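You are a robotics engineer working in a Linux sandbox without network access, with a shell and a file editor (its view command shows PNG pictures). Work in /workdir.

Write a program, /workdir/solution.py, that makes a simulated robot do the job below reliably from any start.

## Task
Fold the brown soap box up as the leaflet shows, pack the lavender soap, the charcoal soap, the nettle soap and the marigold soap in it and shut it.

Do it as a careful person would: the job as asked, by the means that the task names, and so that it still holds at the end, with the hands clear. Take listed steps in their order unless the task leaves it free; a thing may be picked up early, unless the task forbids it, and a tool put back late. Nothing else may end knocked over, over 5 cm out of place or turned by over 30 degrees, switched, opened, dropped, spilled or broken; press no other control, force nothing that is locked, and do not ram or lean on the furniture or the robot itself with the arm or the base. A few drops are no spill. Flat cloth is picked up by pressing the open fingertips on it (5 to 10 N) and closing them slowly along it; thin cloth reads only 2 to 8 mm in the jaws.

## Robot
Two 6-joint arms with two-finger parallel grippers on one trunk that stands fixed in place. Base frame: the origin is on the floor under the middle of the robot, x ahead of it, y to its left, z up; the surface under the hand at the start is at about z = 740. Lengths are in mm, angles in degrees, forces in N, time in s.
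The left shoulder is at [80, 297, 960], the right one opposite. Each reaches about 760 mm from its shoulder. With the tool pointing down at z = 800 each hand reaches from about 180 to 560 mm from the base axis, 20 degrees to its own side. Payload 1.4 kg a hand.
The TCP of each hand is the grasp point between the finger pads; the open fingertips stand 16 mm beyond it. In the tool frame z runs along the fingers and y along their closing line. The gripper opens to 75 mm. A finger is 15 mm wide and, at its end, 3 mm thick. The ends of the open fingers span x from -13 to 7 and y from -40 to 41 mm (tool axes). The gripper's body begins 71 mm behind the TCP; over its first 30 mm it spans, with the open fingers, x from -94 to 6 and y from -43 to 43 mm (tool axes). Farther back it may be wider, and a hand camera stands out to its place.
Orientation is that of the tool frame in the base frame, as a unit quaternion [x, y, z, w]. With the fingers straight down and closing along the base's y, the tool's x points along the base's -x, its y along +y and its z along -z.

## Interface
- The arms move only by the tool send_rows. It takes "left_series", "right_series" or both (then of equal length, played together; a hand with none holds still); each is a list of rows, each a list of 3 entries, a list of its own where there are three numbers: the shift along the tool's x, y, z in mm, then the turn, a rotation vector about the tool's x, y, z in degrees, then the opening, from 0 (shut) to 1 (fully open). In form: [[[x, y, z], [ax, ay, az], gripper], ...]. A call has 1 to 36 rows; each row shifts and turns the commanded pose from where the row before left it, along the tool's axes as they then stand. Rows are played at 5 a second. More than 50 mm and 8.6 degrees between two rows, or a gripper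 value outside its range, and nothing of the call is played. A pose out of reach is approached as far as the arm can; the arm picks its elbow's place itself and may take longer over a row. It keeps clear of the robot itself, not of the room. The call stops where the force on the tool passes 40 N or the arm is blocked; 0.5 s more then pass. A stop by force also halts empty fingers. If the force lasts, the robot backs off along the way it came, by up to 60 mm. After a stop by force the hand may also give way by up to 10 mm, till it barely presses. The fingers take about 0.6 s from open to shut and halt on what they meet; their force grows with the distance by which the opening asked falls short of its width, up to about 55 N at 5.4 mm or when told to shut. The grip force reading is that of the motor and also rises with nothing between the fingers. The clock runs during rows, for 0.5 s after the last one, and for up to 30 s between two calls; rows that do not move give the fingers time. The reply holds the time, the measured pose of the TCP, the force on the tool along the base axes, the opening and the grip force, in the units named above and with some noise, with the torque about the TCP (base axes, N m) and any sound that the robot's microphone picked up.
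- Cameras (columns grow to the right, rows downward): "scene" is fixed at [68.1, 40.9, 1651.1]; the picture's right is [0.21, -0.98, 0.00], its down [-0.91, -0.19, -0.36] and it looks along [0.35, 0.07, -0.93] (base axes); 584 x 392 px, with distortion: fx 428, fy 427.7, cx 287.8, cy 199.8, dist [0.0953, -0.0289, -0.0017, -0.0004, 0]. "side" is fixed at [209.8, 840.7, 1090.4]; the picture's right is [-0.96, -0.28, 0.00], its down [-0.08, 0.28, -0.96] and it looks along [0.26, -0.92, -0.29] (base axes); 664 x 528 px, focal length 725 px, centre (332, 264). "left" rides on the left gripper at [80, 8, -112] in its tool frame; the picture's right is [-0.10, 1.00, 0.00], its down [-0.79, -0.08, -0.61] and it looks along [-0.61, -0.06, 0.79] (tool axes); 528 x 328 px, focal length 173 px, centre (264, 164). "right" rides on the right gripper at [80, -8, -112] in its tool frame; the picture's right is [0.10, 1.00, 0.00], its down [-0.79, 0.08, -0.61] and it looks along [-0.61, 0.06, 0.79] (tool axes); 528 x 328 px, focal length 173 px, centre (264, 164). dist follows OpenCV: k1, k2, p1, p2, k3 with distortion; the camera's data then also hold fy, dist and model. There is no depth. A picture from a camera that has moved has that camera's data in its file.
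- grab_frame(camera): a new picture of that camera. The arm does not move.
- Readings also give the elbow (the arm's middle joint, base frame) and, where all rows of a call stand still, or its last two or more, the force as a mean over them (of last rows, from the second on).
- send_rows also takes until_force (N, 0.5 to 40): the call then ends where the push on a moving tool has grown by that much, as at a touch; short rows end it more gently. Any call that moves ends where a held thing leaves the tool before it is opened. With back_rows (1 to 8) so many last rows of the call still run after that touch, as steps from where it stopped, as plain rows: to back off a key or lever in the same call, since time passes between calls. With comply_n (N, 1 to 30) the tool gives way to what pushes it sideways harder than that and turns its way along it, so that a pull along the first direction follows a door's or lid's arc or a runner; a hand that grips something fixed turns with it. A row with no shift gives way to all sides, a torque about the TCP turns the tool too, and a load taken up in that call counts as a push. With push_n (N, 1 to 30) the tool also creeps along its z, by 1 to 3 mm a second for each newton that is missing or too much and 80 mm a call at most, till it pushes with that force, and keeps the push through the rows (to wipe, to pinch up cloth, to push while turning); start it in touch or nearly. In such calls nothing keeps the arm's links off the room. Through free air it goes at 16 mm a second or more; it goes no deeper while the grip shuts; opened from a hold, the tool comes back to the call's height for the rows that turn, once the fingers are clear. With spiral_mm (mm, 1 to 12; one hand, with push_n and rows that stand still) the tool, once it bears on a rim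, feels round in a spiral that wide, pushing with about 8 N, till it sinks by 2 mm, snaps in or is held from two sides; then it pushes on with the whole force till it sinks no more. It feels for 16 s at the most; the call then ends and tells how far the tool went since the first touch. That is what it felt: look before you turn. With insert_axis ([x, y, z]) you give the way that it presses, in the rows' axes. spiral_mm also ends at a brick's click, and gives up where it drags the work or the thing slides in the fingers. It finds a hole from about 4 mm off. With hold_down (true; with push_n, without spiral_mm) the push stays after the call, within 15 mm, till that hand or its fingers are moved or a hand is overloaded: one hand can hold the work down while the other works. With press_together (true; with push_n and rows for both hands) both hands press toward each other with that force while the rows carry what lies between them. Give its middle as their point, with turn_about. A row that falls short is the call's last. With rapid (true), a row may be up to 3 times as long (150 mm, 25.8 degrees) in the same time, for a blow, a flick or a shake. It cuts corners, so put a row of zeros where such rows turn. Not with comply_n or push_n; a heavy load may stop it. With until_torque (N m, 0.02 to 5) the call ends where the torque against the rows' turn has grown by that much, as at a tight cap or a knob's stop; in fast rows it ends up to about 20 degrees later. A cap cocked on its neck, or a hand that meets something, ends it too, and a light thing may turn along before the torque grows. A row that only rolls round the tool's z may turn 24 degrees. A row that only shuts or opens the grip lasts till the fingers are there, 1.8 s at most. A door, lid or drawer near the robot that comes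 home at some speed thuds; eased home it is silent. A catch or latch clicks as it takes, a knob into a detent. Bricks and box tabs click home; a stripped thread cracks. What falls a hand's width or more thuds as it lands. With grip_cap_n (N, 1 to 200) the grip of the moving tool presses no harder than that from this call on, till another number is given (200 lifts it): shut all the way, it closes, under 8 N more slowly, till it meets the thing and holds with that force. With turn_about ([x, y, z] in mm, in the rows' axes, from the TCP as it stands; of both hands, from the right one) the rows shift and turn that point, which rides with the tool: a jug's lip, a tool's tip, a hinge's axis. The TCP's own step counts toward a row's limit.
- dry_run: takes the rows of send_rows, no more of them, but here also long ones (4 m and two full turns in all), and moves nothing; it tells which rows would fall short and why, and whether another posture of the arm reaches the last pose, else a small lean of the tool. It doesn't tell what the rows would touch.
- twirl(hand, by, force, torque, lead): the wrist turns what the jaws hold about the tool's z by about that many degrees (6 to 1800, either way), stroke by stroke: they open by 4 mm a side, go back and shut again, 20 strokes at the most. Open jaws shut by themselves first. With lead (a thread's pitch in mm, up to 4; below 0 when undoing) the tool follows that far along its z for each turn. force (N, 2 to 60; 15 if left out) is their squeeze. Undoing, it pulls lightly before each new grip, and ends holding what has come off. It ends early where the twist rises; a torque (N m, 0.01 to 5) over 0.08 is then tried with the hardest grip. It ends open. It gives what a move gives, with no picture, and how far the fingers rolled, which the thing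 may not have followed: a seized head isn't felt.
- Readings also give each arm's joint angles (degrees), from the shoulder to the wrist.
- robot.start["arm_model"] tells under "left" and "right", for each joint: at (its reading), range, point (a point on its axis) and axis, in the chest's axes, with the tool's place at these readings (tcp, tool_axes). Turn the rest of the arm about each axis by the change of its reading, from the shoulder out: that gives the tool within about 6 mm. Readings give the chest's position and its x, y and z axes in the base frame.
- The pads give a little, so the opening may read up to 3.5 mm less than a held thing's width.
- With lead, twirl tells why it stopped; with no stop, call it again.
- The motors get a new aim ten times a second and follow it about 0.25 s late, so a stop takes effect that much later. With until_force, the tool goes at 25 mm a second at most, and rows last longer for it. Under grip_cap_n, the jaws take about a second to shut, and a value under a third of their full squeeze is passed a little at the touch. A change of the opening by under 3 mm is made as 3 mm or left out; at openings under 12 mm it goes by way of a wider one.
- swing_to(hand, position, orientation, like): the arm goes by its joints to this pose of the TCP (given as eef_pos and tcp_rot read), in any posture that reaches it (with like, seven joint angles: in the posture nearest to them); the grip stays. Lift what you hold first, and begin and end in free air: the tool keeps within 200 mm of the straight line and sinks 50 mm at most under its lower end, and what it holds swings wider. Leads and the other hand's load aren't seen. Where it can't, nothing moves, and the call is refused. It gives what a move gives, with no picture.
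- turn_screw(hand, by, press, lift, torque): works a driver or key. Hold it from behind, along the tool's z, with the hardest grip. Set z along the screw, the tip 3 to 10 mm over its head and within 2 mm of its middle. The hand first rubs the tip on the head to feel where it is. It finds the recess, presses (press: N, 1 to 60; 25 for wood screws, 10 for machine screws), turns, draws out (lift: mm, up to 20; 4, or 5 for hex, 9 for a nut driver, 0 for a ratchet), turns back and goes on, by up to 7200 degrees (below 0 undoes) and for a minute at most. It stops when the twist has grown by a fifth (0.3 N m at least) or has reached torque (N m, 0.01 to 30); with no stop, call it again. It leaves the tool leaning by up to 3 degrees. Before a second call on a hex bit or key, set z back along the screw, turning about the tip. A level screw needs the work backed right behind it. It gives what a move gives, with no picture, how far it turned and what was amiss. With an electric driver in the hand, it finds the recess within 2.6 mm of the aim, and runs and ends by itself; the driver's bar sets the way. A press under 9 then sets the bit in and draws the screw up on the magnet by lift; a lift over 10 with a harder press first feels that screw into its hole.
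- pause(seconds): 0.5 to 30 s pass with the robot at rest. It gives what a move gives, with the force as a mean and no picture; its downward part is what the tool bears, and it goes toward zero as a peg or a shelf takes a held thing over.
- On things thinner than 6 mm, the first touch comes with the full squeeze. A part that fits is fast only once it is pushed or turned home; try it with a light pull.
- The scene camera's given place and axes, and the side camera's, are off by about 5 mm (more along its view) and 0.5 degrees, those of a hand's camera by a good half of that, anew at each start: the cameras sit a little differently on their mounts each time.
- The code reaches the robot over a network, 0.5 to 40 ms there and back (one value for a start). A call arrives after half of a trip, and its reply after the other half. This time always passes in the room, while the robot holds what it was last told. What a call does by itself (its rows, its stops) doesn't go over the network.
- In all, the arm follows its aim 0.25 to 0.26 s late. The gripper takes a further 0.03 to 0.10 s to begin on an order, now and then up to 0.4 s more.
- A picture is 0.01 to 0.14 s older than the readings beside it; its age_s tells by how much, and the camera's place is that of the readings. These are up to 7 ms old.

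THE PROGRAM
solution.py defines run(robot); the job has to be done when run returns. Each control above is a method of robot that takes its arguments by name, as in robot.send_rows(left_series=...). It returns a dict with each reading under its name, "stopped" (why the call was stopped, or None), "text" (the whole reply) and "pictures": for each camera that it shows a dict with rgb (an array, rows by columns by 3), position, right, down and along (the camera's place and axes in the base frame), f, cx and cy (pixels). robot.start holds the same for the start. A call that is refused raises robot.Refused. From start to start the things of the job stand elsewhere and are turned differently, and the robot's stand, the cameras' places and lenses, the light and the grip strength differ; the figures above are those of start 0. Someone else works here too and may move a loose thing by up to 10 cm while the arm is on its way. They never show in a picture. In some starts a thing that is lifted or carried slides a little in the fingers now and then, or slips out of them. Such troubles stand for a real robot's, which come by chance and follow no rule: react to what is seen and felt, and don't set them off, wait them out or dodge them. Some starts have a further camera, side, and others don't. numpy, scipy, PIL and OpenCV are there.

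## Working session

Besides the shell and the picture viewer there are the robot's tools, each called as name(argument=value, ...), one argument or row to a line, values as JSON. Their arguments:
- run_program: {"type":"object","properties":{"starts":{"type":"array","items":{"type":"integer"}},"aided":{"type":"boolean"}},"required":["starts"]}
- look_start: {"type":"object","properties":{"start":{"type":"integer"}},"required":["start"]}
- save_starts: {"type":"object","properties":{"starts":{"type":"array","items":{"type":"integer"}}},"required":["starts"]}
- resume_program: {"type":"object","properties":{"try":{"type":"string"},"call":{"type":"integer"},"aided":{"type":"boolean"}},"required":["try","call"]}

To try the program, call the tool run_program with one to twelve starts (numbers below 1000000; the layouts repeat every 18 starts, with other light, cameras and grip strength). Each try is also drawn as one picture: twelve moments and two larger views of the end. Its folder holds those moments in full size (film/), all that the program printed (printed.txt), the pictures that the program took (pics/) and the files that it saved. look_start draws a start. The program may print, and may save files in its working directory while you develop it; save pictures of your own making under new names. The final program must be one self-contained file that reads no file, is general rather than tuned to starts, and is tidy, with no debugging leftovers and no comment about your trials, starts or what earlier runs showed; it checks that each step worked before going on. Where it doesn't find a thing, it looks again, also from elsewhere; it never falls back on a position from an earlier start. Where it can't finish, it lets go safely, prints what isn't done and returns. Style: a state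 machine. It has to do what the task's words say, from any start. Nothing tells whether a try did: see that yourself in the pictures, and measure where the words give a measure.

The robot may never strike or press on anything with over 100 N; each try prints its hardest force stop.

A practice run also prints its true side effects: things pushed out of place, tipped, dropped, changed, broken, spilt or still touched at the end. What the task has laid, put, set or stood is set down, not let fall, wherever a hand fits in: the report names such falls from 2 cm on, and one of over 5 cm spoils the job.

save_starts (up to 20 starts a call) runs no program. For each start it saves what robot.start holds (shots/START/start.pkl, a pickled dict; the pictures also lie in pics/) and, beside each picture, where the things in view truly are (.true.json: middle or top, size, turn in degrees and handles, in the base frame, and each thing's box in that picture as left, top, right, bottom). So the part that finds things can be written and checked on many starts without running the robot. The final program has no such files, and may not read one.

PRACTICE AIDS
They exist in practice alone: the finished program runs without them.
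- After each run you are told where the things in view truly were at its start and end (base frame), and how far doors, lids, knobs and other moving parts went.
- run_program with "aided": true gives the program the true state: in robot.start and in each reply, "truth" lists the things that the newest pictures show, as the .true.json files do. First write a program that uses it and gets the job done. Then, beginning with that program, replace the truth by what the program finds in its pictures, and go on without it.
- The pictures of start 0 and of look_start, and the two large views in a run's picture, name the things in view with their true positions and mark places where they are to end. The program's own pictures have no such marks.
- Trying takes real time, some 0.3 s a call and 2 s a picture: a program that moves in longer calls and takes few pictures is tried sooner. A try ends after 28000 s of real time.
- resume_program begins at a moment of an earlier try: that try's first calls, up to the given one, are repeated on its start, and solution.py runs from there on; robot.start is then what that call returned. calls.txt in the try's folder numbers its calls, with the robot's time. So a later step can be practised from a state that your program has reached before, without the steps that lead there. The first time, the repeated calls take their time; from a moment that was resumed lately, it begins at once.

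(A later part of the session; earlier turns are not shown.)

```bash
cd /workdir; cat src/i_shut.py src/j_main.py
```

```text
# ---------------------------------------------------------------- shutting the lid

LID_LOOSE = {"back": (20, 95), "lid": (0, 100), "flap": (-20, 110), "left wing": (20, 110), "right wing": (20, 110)}


def from_side(side, slant):
    """The tool's rotation, on the flat blank, that pinches a panel of the lid from beside it."""
    return rot([0, 90, 0]) @ orient(-90 * side, slant)


def scoop(rig, arm, rise, radius, v, behind=-2, slant=60):
    """The open fingers astride the lid's side edge, the lid standing at rise degrees."""
    R = yaw(rig.box.heading) @ rot([0, np.interp(rise, (60, 88), (14, 0)), 0]) @ orient(-90 * arm.side, slant)
    return Aim(rig.box.at((END_U + radius * cos(rise) - behind, arm.side * v, radius * sin(rise))), R, OPENING)


def fold_flap(rig):
    """One hand holds the front wall; the other stands the lid up and turns the tuck flap over."""
    arm = rig.nearer(rig.box.y)
    s, holder, R = arm.side, rig.other(arm), from_side(arm.side, 60)
    rig.unsure = {"back": (10, 95), "lid": (-10, 70), "flap": (-10, 110)}

    def on_wall(z, gap=None, force=0):
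        return rig.on_box((3.4 - END_U, -60 * s, z), 90 * s, 20, 0, gap, force=(0, 0, -force))

    def aim(back, lid, flap, gap=None, out=0):
        return rig.on_panel("flap", {"back": back, "lid": lid, "flap": flap},
                            vec(FLAP_U + 11, 42 * s, CARD / 2) - out * R[:, 2], R, gap)

    rig.swing({holder: [on_wall(80, 30)]})
    rig.move(holder, on_wall(24))
    rig.settle(holder)
    rig.pinch(holder)
    rig.move(holder, on_wall(24, 0, 10))
    rise = lid_rise(rig.box) + 4
    rig.swing({arm: [scoop(rig, arm, rise, 110, 170).shifted(50 * UP, OPENING)]})
    rig.move(arm, *[scoop(rig, arm, *way) for way in ((rise, 110, 160), (rise, 110, 101), (65, 115, 98, 15),
                                                     (88, 135, 90, 32), (88, 185, 70, 32), (88, 188, 42, 32))])
    rig.settle(arm)
    rig.move(arm, aim(80, 8, 0, 8).trimmed(arm.aim.trim), step=8)
    rig.pinch(arm)
    for way in ((65, 10, 35), (50, 10, 75), (38, 8, 110), (32, 8, 124)):
        rig.move(arm, aim(*way))
    rig.move(arm, aim(36, 7, 90), aim(40, 6, 62), turn=4)
    rig.grip(24, arm)
    rig.move(arm, aim(40, 6, 62, 24, 110))
    rig.move(holder, on_wall(24))
    rig.grip(30, holder)
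    rig.box.folds.update({"back": 40, "lid": 4, "flap": 60})
    rig.lift(arm, holder)


def fold_wing(rig, arm):
    """One hand bears on a soap; the other pinches a wing, creases the lid by it if need be, and turns it in."""
    s, holder, name, R = arm.side, rig.other(arm), arm.name + " wing", from_side(arm.side, 68)
    rise, lid = lid_rise(rig.box) + 4, rig.box.folds["lid"] + 2
    rig.unsure = {"back": (10, 95), "lid": (-10, 70), "flap": (20, 100), name: (-10, 110)}

    def on_soap(z, force=0):
        return rig.on_box((-24, -48 * s, z), 30 * s, 26, 31 * s, 0, force=(0, 0, -force))

    def aim(back, lid, wing=0, gap=None, out=0, force=0):
        return rig.on_panel(name, {"back": back, "lid": lid, name: wing}, vec(182, 93 * s, CARD / 2) - out * R[:, 2], R,
                            gap, force * vec(sin(back), 0, -cos(back)))

    rig.swing({holder: [on_soap(90)], arm: [scoop(rig, arm, rise, 108, 170).shifted(40 * UP, OPENING)]})
    rig.move(holder, on_soap(29), on_soap(27, 20), step=15)
    rig.move(arm, *[scoop(rig, arm, *way) for way in ((rise, 108, 160), (rise, 108, 101), (70, 108, 96, 30, 68))])
    rig.settle(arm)
    rig.move(arm, aim(74 - lid, lid, 0, 8).trimmed(arm.aim.trim), step=8)
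    rig.settle(arm)
    rig.pinch(arm)
    if lid < 22:
        for back, lid, force in ((70, 22, 3), (58, 38, 4), (50, 50, 4), (46, 57, 3), (47, 30, 0)):
            rig.move(arm, aim(back, lid, force=force))
    for angles in ((20, 40, 60), (80, 100, 114), (95, 75, 55)):
        rig.move(arm, *[aim(74 - lid, lid, wing) for wing in angles])
    rig.move(arm, aim(42, lid, 55))
    rig.grip(20, arm)
    rig.move(arm, aim(42, lid, 55, 20, 60))
    rig.box.folds.update({"back": 42, "lid": lid, name: 55})
    rig.lift(holder)
    rig.park()


def lower_lid(rig):
    """The backs of both hands' fingers lay the wings in and carry the lid down by them, to between the side walls."""
    folds = dict(rig.box.folds)
    back, lid, low = folds["back"], folds["lid"], 76 + 3 * min(rig.tries("lower"), 1)
    rig.unsure = LID_LOOSE

    def aim(arm, back, lid, wing=None, squeeze=0, off=0, lead=0):
        s, name = arm.side, arm.name + " wing"
        place = rig.on_panel(name, {"back": back, "lid": lid, name: wing or folds[name]}, vec(222, 104 * s, -3 - off),
                             np.eye(3)).place
        force = -lead * sin(back + lid), -s * squeeze, lead * cos(back + lid)
        pitch, roll = (np.interp(back + lid, (70, 130), ends) for ends in ((24, 0), (20, 14)))
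        return rig.on_box(rig.box.local(place), 0, pitch, -roll * s, 0, (0, 0, TIP - 6), force)

    rig.swing({arm: [aim(arm, back, lid, off=22).shifted(vec(0, 30 * arm.side, 20), 0)] for arm in rig.arms})
    rig.together(lambda arm: [aim(arm, back, lid, off=13)], 15)
    rig.settle(*rig.arms)
    ways = [(back + 2, lid + 1, 75, 2, 1), (back + 4, lid + 2, 92, 4.5), (55, max(30, lid), 94, 5.5),
            (68, 40, 94, 6.5, 0, 0.5), (80, 50, 94, 7.5, 0, 0.7), (85, 60, 93, 8, 0, 1), (86, low - 6, 93, 8, 0, 1),
            (86, low, 93, 8, 0, 1)]
    rig.trace({arm: [aim(arm, *way) for way in ways] for arm in rig.arms}, 3)
    rig.together(lambda arm: [aim(arm, 86, low, 90, 3, 0, 0.5), aim(arm, 86, low, 90, off=4)], 8)
    rig.together(lambda arm: [aim(arm, 86, low, 90, off=25)], 12)
    rig.box.folds.update({"back": 86, "lid": 70, "left wing": 87, "right wing": 87})
    rig.lift(*rig.arms)


def lid_slope(box):
    return 180 - box.folds["back"] - box.folds["lid"]


def flap_edge(box):
    """u and z of the tuck flap's free edge."""
    turn, shift = box.frames()["flap"]
    return box.local(turn @ vec(BLANK[:, 0].max(), 0, CARD / 2) + shift)[::2]


def at_flap(rig, arm, u, z, push=0, down=0, lean=None):
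    """The shut fingertips at the front of the box, leaning so as to reach in under the lid."""
    lean = np.interp(u, (-96, -72), (12, 25)) if lean is None else lean
    for less in range(0, 31, 3):
        aim = rig.on_box((u, 22 * arm.side, z), -90 * arm.side, 24, (lean - less) * arm.side, 0, force=(push, 0, -down))
        if arm.clear(arm.command(aim)):
            break
    return aim


def lift_lid(rig):
    """Raises a lid that has come down with its flap outside, by a fingertip under the flap's edge."""
    arm = rig.nearer(rig.box.y)
    edge, height = flap_edge(rig.box)
    rig.unsure = LID_LOOSE
    rig.swing({arm: [at_flap(rig, arm, edge - 13, height + 55)]})
    rig.move(arm, at_flap(rig, arm, edge - 13, height - 14), step=15)
    rig.settle(arm)
    rig.move(arm, at_flap(rig, arm, -82, height - 14, 1.5, lean=32), at_flap(rig, arm, -80, 48, 1.5, -2, 32),
             at_flap(rig, arm, -78, 59, 1, -1, 32), step=8)
    rig.move(arm, at_flap(rig, arm, -100, 60), step=15)
    rig.box.folds["lid"] = 72
    rig.lift(arm)


def tuck_flap(rig):
    """One fingertip takes the flap's edge in past the front wall and down, while the other presses the lid after it."""
    arm = rig.nearer(rig.box.y)
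    s, holder, slope, (edge, height) = arm.side, rig.other(arm), lid_slope(rig.box), flap_edge(rig.box)
    rig.unsure = LID_LOOSE

    def on_lid(slope, force=0, up=0):
        return rig.on_box((END_U + 1 - 50 * cos(slope), -22 * s, 43.5 + 50 * sin(slope) + up), 0, 6, 28 * s, 0,
                          force=(-min(0.7 * force, 4), 0, -force))

    def slope_now():
        u, _, z = rig.fingertip(holder)
        return bearing(END_U + 1 - u, z - 43.5)

    def aim(*where):
        return at_flap(rig, arm, *where)

    rig.swing({holder: [on_lid(slope, up=50)]})
    rig.move(holder, on_lid(slope, up=9))
    rig.swing({arm: [aim(edge - 13, height + 45)]})
    rig.move(arm, aim(edge - 13, height - 8), step=15)
    rig.settle(arm, holder, within=1.5)
    rig.trace({arm: [aim(edge + 2, height - 8, 1)]}, 2)
    z = max(height - 10, 52)
    rig.trace({arm: [aim(-76, z, 1.5)]}, 2)
    rig.move(holder, on_lid(slope, 6), step=8)
    rig.trace({arm: [aim(-66, max(z - 6, 52), 2.5), aim(-56, max(z - 10, 52), 3), aim(-53, max(z - 14, 52), 3)]}, 3)
    for slope, force, z in ((15, 8, 46), (12, 9, 39), (9, 10, 35)):
        rig.play({holder: holder.rows([on_lid(slope, force)]), arm: arm.rows([aim(-54, z, 3.5, 1.5)], 8)})
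    for force in range(12, 23, 2):
        if slope_now() < 8 or rig.fingertip(arm)[2] > 44:
            break
        rig.move(holder, on_lid(7, force))
    tucked = slope_now() < 11
    rig.move(holder, on_lid(slope_now(), 9 * tucked))
    rig.move(arm, aim(-59, 38), aim(-68, 53), aim(-88, 72), step=15)
    if tucked:
        rig.move(holder, on_lid(0, 8), step=8)
        rig.box.folds.update({"back": 89, "lid": 90, "flap": 90})
    rig.lift(arm, holder)


def is_covered(rig):
    """Whether only card is to be seen from above where the soaps lie."""
    view = rig.overview()
    top = rig.box.at([(u, v, 42) for u in range(-50, 61, 5) for v in range(-75, 76, 5)])
    return (sample(view.cardness(), view.project(top)) > 0).mean() > 0.7


def press_lid(rig):
    """Presses the lid's front down level with the walls."""
    arm = rig.nearer(rig.box.y)
    rig.unsure = {"lid": (60, 100)}

    def aim(z, force=0):
        return rig.on_box((-45, 0, z), -45 * arm.side, 10, 0, 0, force=(0, 0, -force))

    rig.swing({arm: [aim(110)]})
    rig.move(arm, aim(70))
    rig.settle(arm)
    for force in (0, 2, 4, 6, 9):
        rig.move(arm, aim(44, force), step=8)
        if rig.fingertip(arm)[2] < 45:
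            break
    rig.lift(arm)


# ---------------------------------------------------------------- the states
# Each state looks at what is known, does one thing about it and comes round again to check that,
# or names the next state.

def locate_soaps(rig):
    """Finds all four soaps: from above, and where that does not show them, with the hand cameras."""
    views = [rig.overview()]
    found = find_soaps(rig, views, FLAT)
    for x, y in ((None, None), (400, 230), (470, 120), (330, 120)):
        for arm in rig.arms:
            if len(found) < len(SOAP_NAMES):
                if x:
                    rig.swing({arm: [Aim((x, y * arm.side, TABLE + 190), orient(-25 * arm.side, 35), OPENING)]})
                    rig.rest()
                views += [rig.look(arm), rig.overview()]
                found = {**find_soaps(rig, views[-2:], FLAT), **found}
                rig.park(arm)
    if len(found) < len(SOAP_NAMES):
        found = {**find_soaps(rig, views, ON_EDGE), **found}
    if len(found) < len(SOAP_NAMES):
        raise Trouble("not all soaps are to be seen")
    rig.soaps = found


def on_station(rig, x):
    """Whether the box stands at x on its lane; if not, takes it there."""
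    box = rig.box
    overreaching = lid_rise(box) < 6 and box.outline()[:, 0].max() > rig.room[1] + 10
    if (abs(box.pose - (x, rig.lane, 0)) < (16, 22, 6)).all() and not overreaching:
        return True
    shift_box(rig, x)
    rig.inspect()
    return False


def surveying(rig):
    survey(rig)
    locate_soaps(rig)
    rig.table |= raster([soap.outline(20) for soap in rig.soaps.values()])
    rig.lane = choose_lane(rig)
    return clearing


def clearing(rig):
    for soap in in_the_way(rig, rig.lane):
        put_aside(rig, soap)
        locate_soaps(rig)
        return clearing
    rig.inspect()
    return turning


def turning(rig):
    if abs(rig.box.heading) <= SKEW:
        return raising_sides
    turn_blank(rig)
    rig.inspect()
    return turning


def raising_sides(rig):
    for arm in rig.arms:
        if rig.box.folds[arm.name + " side"] < 76:
            raise_side(rig, arm)
            rig.inspect()
            return raising_sides
    return folding_back_ears


def folding_back_ears(rig):
    for arm in rig.arms:
        if rig.box.folds[arm.name + " back ear"] < 78:
            if on_station(rig, stations(rig)[0]):
                fold_ear(rig, arm, 1)
                rig.inspect()
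            return folding_back_ears
    return easing_back


def easing_back(rig):
    if lid_rise(rig.box) > 26:
        return folding_front_ears
    if lid_rise(rig.box) > 6:
        raise_back(rig)
        rig.inspect()
    elif on_station(rig, stations(rig)[0]):
        tip_tray(rig)
        rig.inspect()
        if lid_rise(rig.box) < 6:
            rig.room = rig.room[0], max(rig.box.outline()[:, 0].max() - 15, rig.room[0] + 443)
    return easing_back


def folding_front_ears(rig):
    for arm in rig.arms:
        if rig.box.folds[arm.name + " front ear"] < 72:
            if on_station(rig, stations(rig)[1]):
                fold_ear(rig, arm, -1)
                rig.inspect()
            return folding_front_ears
    return raising_front


def raising_front(rig):
    if not on_station(rig, stations(rig)[1]):
        return raising_front
    if sum(front_folds(rig.box)) < 38:
        pry_front(rig)
        rig.inspect()
    if sum(front_folds(rig.box)) < 25:
        return raising_front
    knead_front(rig)
    rig.inspect()
    return rolling_front


def rolling_front(rig):
    if front_is_locked(rig.box):
        return seating_front
    front, bend = front_folds(rig.box)
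    if front < 29 or bend < 22:
        return raising_front
    if on_station(rig, stations(rig)[1]):
        roll_front(rig)
        rig.inspect()
    return rolling_front


def seating_front(rig):
    seat_front(rig)
    rig.inspect()
    if not front_is_locked(rig.box):
        return rolling_front
    tray = [name for name in PANELS if name.split()[-1] in ("front", "top", "inner", "side", "ear")]
    rig.box.folds.update(dict.fromkeys(tray, 89.5))
    rig.box.fixed.update(tray)
    return packing


def packing(rig):
    if not on_station(rig, stations(rig)[2]):
        return packing
    locate_soaps(rig)
    loose = [soap for soap in rig.soaps.values() if not is_packed(rig, soap)]
    if not loose:
        return folding_flap
    pack_soap(rig, min(loose, key=lambda soap: np.hypot(soap.x - rig.box.x, soap.y - rig.box.y)))
    rig.inspect()
    return packing


def folding_flap(rig):
    if rig.box.folds["flap"] > 42:
        return folding_wings
    if on_station(rig, stations(rig)[2]):
        fold_flap(rig)
        rig.inspect()
    return folding_flap


def folding_wings(rig):
    for arm in rig.arms:
        if rig.box.folds[arm.name + " wing"] < 40:
            if on_station(rig, stations(rig)[2]):
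                fold_wing(rig, arm)
                rig.inspect()
            return folding_wings
    return lowering_lid


def lowering_lid(rig):
    if lid_slope(rig.box) < 40:
        return tucking
    if on_station(rig, stations(rig)[2]):
        lower_lid(rig)
        rig.inspect()
    return lowering_lid


def tucking(rig):
    slope, inside = lid_slope(rig.box), flap_edge(rig.box)[0] > -70 and lid_slope(rig.box) < 13
    if slope > 40:
        return lowering_lid
    if not is_covered(rig):
        rig.box.folds.update({"back": 42, "lid": 35, "left wing": 58, "right wing": 58})
        rig.unsure = LID_LOOSE
    elif inside and slope < 3:
        return None
    elif inside:
        press_lid(rig)
    elif slope < 15:
        lift_lid(rig)
    else:
        tuck_flap(rig)
    rig.inspect()
    return tucking


def recover(rig):
    """After a step has gone wrong: lets go, and looks at what has become of the box."""
    for _ in range(2):
        try:
            rig.let_go()
            if rig.lane is not None:
                rig.inspect()
            return
        except (Trouble, rig.robot.Refused) as trouble:
            print("while letting go:", trouble)


def run(robot):
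    rig, state, visits = Rig(robot), surveying, {}
    while state:
        visits[state] = visits.get(state, 0) + 1
        if visits[state] > (14 if state in (clearing, packing) else 8):
            print("Not done: gave up while %s." % state.__name__.replace("_", " "))
            return
        try:
            state = state(rig)
        except (Trouble, robot.Refused) as trouble:
            print("%s: %s" % (state.__name__.replace("_", " "), trouble))
            recover(rig)
    print("The box is folded, packed and shut.")
```

```bash
cd /workdir; cat src/a_geom.py src/b_arm.py src/e_rig.py
```

```text
import copy
import re

import cv2
import numpy as np
from scipy.ndimage import map_coordinates
from scipy.optimize import least_squares
from scipy.spatial.transform import Rotation

TABLE = 740.0
UP = np.array([0.0, 0.0, 1.0])


class Trouble(Exception):
    """A step did not work."""


# ---------------------------------------------------------------- geometry

def vec(*values):
    return np.array(values, float)


def sin(degrees):
    return np.sin(np.radians(degrees))


def cos(degrees):
    return np.cos(np.radians(degrees))


def bearing(x, y):
    return np.degrees(np.arctan2(y, x))


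def wrap(degrees, period=360.0):
    return (degrees + period / 2) % period - period / 2


def rot(degrees):
    """The matrix of a rotation vector."""
    return cv2.Rodrigues(np.radians(np.array(degrees, float)))[0]


def unrot(matrix):
    return Rotation.from_matrix(matrix).as_rotvec(degrees=True)


def yaw(degrees):
    return rot([0, 0, degrees])


def orient(heading, pitch=0.0, roll=0.0):
    """Tool pointing down, its slanted side (-x) toward the heading.

    The fingertips lead along the heading by pitch, and to its left by roll.
    """
    return yaw(heading) @ rot([0, -pitch, 0]) @ rot([roll, 0, 0]) @ np.diag([-1.0, 1.0, -1.0])


UPPER_ARM, FOREARM, WRIST = 264.0, vec(-60, 0, 245), 74.0
HAND = vec(44, 0, 166.3)
JOINT_LOW = vec(-148, -88, 20, -88, 2, -118)
JOINT_HIGH = vec(173, 118, 175, 88, 178, 118)
JOINT_STIFFNESS = vec(78, 78, 78, 11, 11, 11)  # N m per radian


def shoulder(side):
    """side is 1 for the left arm and -1 for the right one."""
    return vec(60, 300 * side, 960)


def chain(side, q):
    """The joints' places and axes, and the tool's rotation."""
    R = yaw(-side * q[0])
    places, axes = [shoulder(side), shoulder(side) + R @ [20, 0, 0]], [-side * UP]
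    for angle, link in zip(q[1:4], (UP * UPPER_ARM, FOREARM, UP * WRIST)):
        axes.append(R[:, 1])
        R = R @ rot([0, angle, 0])
        places.append(places[-1] + R @ link)
    axes.append(-side * R[:, 0])
    R = R @ rot([side * (90 - q[4]), 0, 0]) @ yaw(-side * q[5])
    return np.array(places + places[-1:]), np.array(axes + [-side * R[:, 2]]), R


def forward(side, q):
    """Joint angles to the pose of the TCP."""
    places, _, R = chain(side, q)
    return places[-1] + R @ HAND, R


def lead(side, q, point, force):
    """How far the soft joints' command must lead for a point of the tool to exert a force."""
    places, axes, R = chain(side, q)
    levers = (places[-1] + R @ (HAND + point) - places) / 1000
    return np.degrees((np.cross(levers, force) * axes).sum(1) / JOINT_STIFFNESS)


def inverse(side, p, R):
    """Joint angles for a pose of the TCP; the elbow is straight where it is too far."""
    w = p - R @ HAND - shoulder(side)
    swing = bearing(w[0], w[1])
    Q = yaw(-swing) @ R
    z = Q[:, 2]
    dip = bearing(z[0], -z[2])
    out, up = np.hypot(w[0], w[1]) - 20 - WRIST * cos(dip), w[2] + WRIST * sin(dip)
    a, b = UPPER_ARM, np.linalg.norm(FOREARM)
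    c = np.clip(np.hypot(out, up), 30, a + b - 1e-6)
    q2 = 90 - bearing(out, up) - np.degrees(np.arccos((a * a + c * c - b * b) / (2 * a * c)))
    q3 = 180 - np.degrees(np.arccos((a * a + b * b - c * c) / (2 * a * b))) + bearing(FOREARM[2], -FOREARM[0])
    x = vec(-sin(dip), 0, -cos(dip))
    spin = bearing(Q[:, 0] @ x, Q[:, 0] @ np.cross(z, x))
    lean = np.degrees(np.arcsin(np.clip(z[1], -1, 1)))
    return vec(-side * swing, q2, q3, dip + 90 - q2 - q3, 90 + side * lean, -side * spin)


def slack(q):
    """Degrees left to the nearest joint stop."""
    return min((q - JOINT_LOW).min(), (JOINT_HIGH - q).min())


# ---------------------------------------------------------------- arms

OPENING = 75.0
TIP = 16.0
ELBOW_BEND = 50.0  # with a straighter elbow the force readings are poor
MOST_LEAD = 86.0  # a command that leads the tool by more counts as blocked
SHELF = 148.0  # x of the robot's own front
HAND_HULL = np.array([(0, 41, 16), (0, -41, 16), (6, 62, -60), (6, -62, -60), (-94, 43, -71), (-94, -43, -71),
                      (100, 0, -112)], float)


class Aim:
    """A waypoint: where a point of the tool is to be, how the tool is turned, and what it exerts there."""

    def __init__(self, place, R, gap=None, point=(0, 0, TIP), force=(0, 0, 0)):
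        self.place, self.R, self.gap = np.array(place, float), R, gap
        self.point, self.force = np.array(point, float), np.array(force, float)
        self.trim = np.zeros(6)

    @property
    def tcp(self):
        return self.place - self.R @ self.point

    def toward(self, other, t):
        here = self.tcp + self.R @ other.point
        aim = Aim(here + (other.place - here) * t, self.R @ rot(unrot(self.R.T @ other.R) * t), other.gap,
                  other.point, self.force + (other.force - self.force) * t)
        return aim.trimmed(self.trim + (other.trim - self.trim) * t)

    def trimmed(self, trim):
        """The same waypoint with the joints' commands offset."""
        aim = Aim(self.place, self.R, self.gap, self.point, self.force)
        aim.trim = trim
        return aim

    def shifted(self, by, gap=None, force=(0, 0, 0)):
        return Aim(self.place + by, self.R, gap, self.point, force)


class Arm:
    """One arm. Poses are true ones: the errors of the readings are taken out."""

    def __init__(self, name, reply):
        self.name = name
        self.side = 1 if name == "left" else -1
        self.joint_error = np.zeros(6)
        self.base_error = np.zeros(3)
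        self.read(reply)
        self.gap = OPENING
        self.sent = self.motor_pose
        self.trail = []  # the commanded poses of the last call
        self.aim = Aim(*self.pose, point=(0, 0, 0))
        picture = reply["pictures"][name]
        p, R = self.motor_pose
        self.eye = R.T @ (np.array(picture["position"]) - p), R.T @ camera_axes(picture)
        self.eye_shift = np.zeros(3)
        self.eye_turn = np.zeros(3)

    def read(self, reply):
        self.motor_pose = (np.array(reply[self.name + "_eef_pos"], float),
                           Rotation.from_quat(reply[self.name + "_tcp_rot"]).as_matrix())
        self.width = reply[self.name + "_width"]
        self.force = np.array(reply[self.name + "_force"], float)

    def true(self, motor_pose):
        p, R = forward(self.side, inverse(self.side, *motor_pose) + self.joint_error)
        return p + self.base_error, R

    def joints(self, p, R):
        return inverse(self.side, p - self.base_error, R) - self.joint_error

    @property
    def pose(self):
        return self.true(self.motor_pose)

    def target(self, aim):
        """Joint angles for a waypoint; far from the shoulder the tool leans, as little as will do."""
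        out = aim.place - shoulder(self.side)
        axis = np.cross(out, UP) / np.hypot(out[0], out[1])

        def leaning(lean):
            R = rot(axis * lean) @ aim.R
            q = self.joints(aim.place - R @ aim.point, R)
            return q, q[3] < JOINT_HIGH[3] - 7 and q[2] > ELBOW_BEND

        low = next((lean for lean in range(0, 70, 4) if leaning(lean)[1]), 70) - 4
        if low < 0:
            return leaning(0)[0]
        for step in (2, 1, 0.5, 0.25, 0.125):
            low += step * (not leaning(low + step)[1])
        return leaning(low + 0.125)[0]

    def command(self, aim):
        q = self.target(aim)
        if not aim.force.any():
            return q + aim.trim
        ahead = lead(self.side, q, aim.point, aim.force)
        far = np.linalg.norm(forward(self.side, q + ahead)[0] - forward(self.side, q)[0])
        return q + ahead * min(1.0, MOST_LEAD / far) + aim.trim

    def point(self, on_tool):
        p, R = self.pose
        return p + R @ on_tool

    def corrected(self, limit):
        """The trim that takes up what the arm lags behind its aim, worth a push of limit N at the most."""
        aim = self.aim
        trim = aim.trim + self.target(aim) - inverse(self.side, *self.motor_pose)
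        return trim * min(1.0, limit / (np.abs(trim / vec(0.4, 0.4, 0.3, 1.3, 1.0, 0.5)).max() + 1e-9))

    def miss(self):
        return np.linalg.norm(self.point(self.aim.point) - self.aim.place)

    def clear(self, q):
        """Whether the hand keeps off the robot's own front with these joint angles."""
        p, R = forward(self.side, q)
        hull = p + HAND_HULL @ R.T
        return ((hull[:, 0] > SHELF + 27) | (hull[:, 2] > 852)).all()

    def stride(self, joints, step, turn):
        """The number of rows that a run of joint angles needs."""
        poses = [forward(self.side, q) for q in joints]
        load = max(max(np.linalg.norm(b[0] - a[0]) / step, np.linalg.norm(unrot(a[1].T @ b[1])) / turn)
                   for a, b in zip(poses, poses[1:]))
        return max(1, int(np.ceil(load * (len(poses) - 1))))

    def rows(self, way, step=40.0, turn=8.0):
        """Rows along straight lines through the waypoints."""
        rows, gap = [], self.gap
        for aim in way:
            gap = gap if aim.gap is None else aim.gap
            count = self.stride([self.command(self.aim.toward(aim, t)) for t in np.linspace(0, 1, 5)], step, turn)
            rows += [(self.command(self.aim.toward(aim, t)), gap) for t in np.arange(1, count + 1) / count]
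            self.aim = aim
        return rows

    def swing_rows(self, way):
        """Rows through the waypoints that move the joints evenly, for free air."""
        rows, q, gap = [], inverse(self.side, *self.sent), self.gap
        for aim in way:
            gap = gap if aim.gap is None else aim.gap
            end = np.clip(self.command(aim), JOINT_LOW + 1, JOINT_HIGH - 1)
            count = self.stride(np.linspace(q, end, 7), 45, 8)
            rows += [(joints, gap) for joints in np.linspace(q, end, count + 1)[1:]]
            q, self.aim = end, aim
        return rows

    def series(self, rows):
        """The rows as send_rows takes them; the arm notes them as sent."""
        series, self.trail = [], []
        for q, self.gap in rows:
            p, R = forward(self.side, np.clip(q, JOINT_LOW + 0.5, JOINT_HIGH - 0.5))
            p0, R0 = self.sent
            shift, spin = R0.T @ (p - p0), unrot(R0.T @ R)
            shift *= min(1.0, 49.5 / (np.linalg.norm(shift) + 1e-9))
            spin *= min(1.0, 8.5 / (np.linalg.norm(spin) + 1e-9))
            series.append([shift.tolist(), spin.tolist(), float(np.clip(self.gap / OPENING, 0, 1))])
            self.sent = p0 + R0 @ shift, R0 @ rot(spin)
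            self.trail.append(self.sent)
        return series

    def camera(self, picture):
        """True place and axes of the hand camera for one of its pictures."""
        R = camera_axes(picture) @ self.eye[1].T
        p, R = self.true((np.array(picture["position"]) - R @ self.eye[0], R))
        return p + R @ (self.eye[0] + self.eye_shift), R @ rot(self.eye_turn) @ self.eye[1]



# ---------------------------------------------------------------- the robot

class Rig:
    """Both arms, the cameras and what is known about the table."""

    def __init__(self, robot):
        self.robot = robot
        self.left, self.right = self.arms = [Arm(name, robot.start) for name in ("left", "right")]
        self.reply = robot.start
        self.clicks = 0
        self.laden = None  # the arm that holds a soap
        self.box = None
        self.unsure = {}  # the folds that have been worked on since the last look, with their ranges
        self.scene = None  # where the fixed camera truly is
        self.table = None  # a map of where nothing but the blank and the soaps lies
        self.edge = None  # x of the table's near edge
        self.room = None  # the range of x that the flat blank may take up
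        self.lane = None  # y of the line that the box is worked on
        self.soaps = {}
        self.tried = {}

    def other(self, arm):
        return self.right if arm is self.left else self.left

    def nearer(self, y):
        return self.left if y > 0 else self.right

    def tries(self, step):
        """How often a step has been begun before."""
        self.tried[step] = self.tried.get(step, -1) + 1
        return self.tried[step]

    def take(self, reply):
        self.reply = reply
        self.clicks += sum(line.count("click") for line in reply["text"].split("\n") if line.startswith("heard"))
        for arm in self.arms:
            arm.read(reply)

    def send(self, series, options):
        """One call. Card that springs out of the fingers is no trouble: then it gives the row that it stopped in."""
        self.take(self.robot.send_rows(**{arm.name + "_series": rows for arm, rows in series.items()}, **options))
        stopped, short = self.reply["stopped"], re.search(r"out of reach.*?row (\d+)", self.reply["text"])
        for arm in self.arms:
            if stopped:
                arm.sent = arm.motor_pose
            elif short and arm in series:
                arm.sent = arm.trail[min(int(short[1]), len(arm.trail)) - 1]
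        if stopped and "left the tool" in stopped and not self.laden:
            return int(re.search(r"\d+", stopped)[0])
        if stopped or short:
            raise Trouble(stopped or "a pose is out of reach")
        return 0

    def allows(self, arm, *way):
        """Whether the robot finds that the arm can swing through the waypoints from where it is."""
        ghost = copy.copy(arm)
        series = ghost.series(ghost.swing_rows(way)[:36])
        return "every row is in reach" in self.robot.dry_run(**{arm.name + "_series": series})["text"]

    def play(self, plans, again=3, **options):
        """Plays rows for one arm or both; it is trouble if they do not all run."""
        count = max(len(rows) for rows in plans.values())
        plans = {arm: rows + rows[-1:] * (count - len(rows)) for arm, rows in plans.items()}
        for first in range(0, count, 36):
            row = self.send({arm: arm.series(rows[first:first + 36]) for arm, rows in plans.items()}, options)
            if row and not again:
                raise Trouble("the card keeps slipping")
            if row:
                left = {arm: plans[arm][first + row - 1:] if arm in plans else arm.rows([arm.aim]) for arm in self.arms}
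                return self.play({arm: rows[:1] * 2 + rows for arm, rows in left.items()}, again - 1, **options)

    def move(self, arm, *way, step=20.0, turn=8.0, **options):
        self.play({arm: arm.rows(way, step, turn)}, **options)

    def together(self, way, step=20.0):
        """Moves both arms through the waypoints that way(arm) gives."""
        self.play({arm: arm.rows(way(arm), step) for arm in self.arms})

    def trace(self, ways, limit, step=15.0):
        """Goes through waypoints one call each, leaning on the soft joints by up to limit N."""
        for aims in zip(*ways.values()):
            self.play({arm: arm.rows([aim.trimmed(arm.corrected(limit))], step) for arm, aim in zip(ways, aims)})

    def settle(self, *arms, within=2.0):
        """Takes up what the arms fall short of their aims in free air."""
        for _ in range(3):
            ways = {arm: [arm.aim] for arm in arms if arm.miss() > within}
            if ways:
                self.trace(ways, 4.0)

    def grip(self, gap, *arms, **options):
        """Opens or shuts the fingers and waits for them."""
        for arm in arms:
            arm.gap = gap
        if self.send(dict.fromkeys(arms, [[[0, 0, 0], [0, 0, 0], gap / OPENING]] * 2), options):
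            self.play({arm: arm.rows([arm.aim]) * 3 for arm in self.arms})

    def pinch(self, *arms, **options):
        """Shuts the fingers on card."""
        self.grip(0, *arms, **options)
        if not all(0.7 < arm.width < 14 for arm in arms):
            raise Trouble("no card between the fingers")

    def swing(self, ways):
        self.play({arm: arm.swing_rows(way) for arm, way in ways.items()})

    def rest(self, seconds=0.5):
        self.take(self.robot.pause(seconds=seconds))

    def lift(self, *arms, height=130.0):
        """Eases off, rises straight up over the walls, and goes on up away from the other hand."""
        def way(arm):
            z = arm.aim.place[2] - TABLE
            rises = (0, 0), (0, 10), (0, max(20, 58 - z)), (35 * arm.side, max(30, height - z))
            return [arm.aim.shifted(vec(0, aside, rise)) for aside, rise in rises]

        self.play({arm: arm.rows(way(arm), 25) for arm in arms})

    def aside(self, arm):
        return Aim((290, 330 * arm.side, 915), orient(0, 10), OPENING)

    def park(self, *arms):
        self.swing({arm: [self.aside(arm)] for arm in arms or self.arms})

    def nudge(self, steps, gaps, **options):
        """Shifts hands in the base frame from wherever their commands are, whatever comes of it."""
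        series = {arm.name + "_series": [[(arm.motor_pose[1].T @ step).tolist(), [0, 0, 0], gaps[arm] / OPENING]
                                         for step in steps[arm]] for arm in steps}
        self.take(self.robot.send_rows(**series, **options))

    def relax(self):
        """Takes the commands back to where the hands are, so that they lean on nothing."""
        rows = {arm: arm.swing_rows([Aim(*arm.pose, point=(0, 0, 0))]) for arm in self.arms}
        try:
            self.play(rows, again=0)
        except Trouble:
            self.rest()

    def let_go(self):
        """From wherever the hands are: opens them, gets them up and brings their commands back in step."""
        def height(arm):
            return arm.point(vec(0, 0, TIP))[2] - TABLE

        self.relax()
        arm, self.laden = self.laden, None
        if arm and arm.width > 20:
            self.nudge({arm: [-5 * UP] * int(np.clip(height(arm) / 5 - 1, 1, 30))}, {arm: 0}, until_force=7)
        gaps = {arm: min(OPENING, arm.width + 14 * (arm.width > 0.7)) for arm in self.arms}
        self.nudge(dict.fromkeys(self.arms, [0 * UP] * 2), gaps, grip_cap_n=200)
        for attempt in range(10):
            low = sorted((arm for arm in self.arms if height(arm) < 120), key=height, reverse=True)
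            if not low:
                break
            movers = low[attempt // 3 % len(low):][:1] if attempt % 3 == 0 or attempt == 1 else self.arms
            gaps.update({arm: OPENING for arm in movers if attempt and gaps[arm] > 1})
            self.nudge({arm: [vec(0, arm.side * (2 if height(arm) < 48 else 12), 14 * (height(arm) < 170))] * 4
                        for arm in movers}, gaps)
        else:
            raise Trouble("a hand does not come free")
        for arm in sorted(self.arms, key=lambda arm: -arm.side * arm.pose[0][1]):
            aim = self.aside(arm)
            p, R = forward(arm.side, arm.command(aim))
            self.take(self.robot.swing_to(hand=arm.name, position=p.tolist(),
                                          orientation=Rotation.from_matrix(R).as_quat().tolist()))
            if self.reply["stopped"]:
                raise Trouble(self.reply["stopped"])
            arm.sent, arm.aim, arm.gap = (p, R), aim, gaps[arm]

    def picture(self, name):
        return self.robot.grab_frame(camera=name)["pictures"][name]

    def look(self, arm):
        picture = self.picture(arm.name)
        return View(picture, arm.camera(picture))

    def overview(self):
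        return View(self.picture("scene"), self.scene)

    def on_box(self, place, heading=0.0, pitch=0.0, roll=0.0, gap=None, point=(0, 0, TIP), force=(0, 0, 0)):
        """A waypoint given in the box frame."""
        box = self.box
        return Aim(box.at(place), orient(box.heading + heading, pitch, roll), gap, point, yaw(box.heading) @ force)

    def on_panel(self, name, folds, place, R, gap=None, force=(0, 0, 0)):
        """A waypoint given on a panel as it lies in the flat blank, with the box folded so."""
        turn, shift = self.box.frames(folds)[name]
        return Aim(turn @ place + shift, turn @ R, gap, force=yaw(self.box.heading) @ force)

    def fingertip(self, arm):
        """Where the middle between the fingertips is in the box frame."""
        return self.box.local(arm.point(vec(0, 0, TIP)))

    def lookout(self, arm):
        box = self.box
        place = np.clip(box.x, 320, 430), np.clip(box.y, -90, 90) + 125 * arm.side, TABLE + 140
        return Aim(place, orient(-85 * arm.side, 28), OPENING)

    def inspect(self):
        """Looks at the box from both sides and learns its place and folds anew."""
        for _ in range(2):
            before = self.box.pose
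            self.swing({arm: [self.lookout(arm)] for arm in self.arms})
            self.rest()
            views = [self.look(arm) for arm in self.arms]
            self.park()
            track(self.box, views + [self.overview()], self.unsure)
            if np.linalg.norm(self.box.pose - before) < 60:
                break
        self.unsure = {}
```

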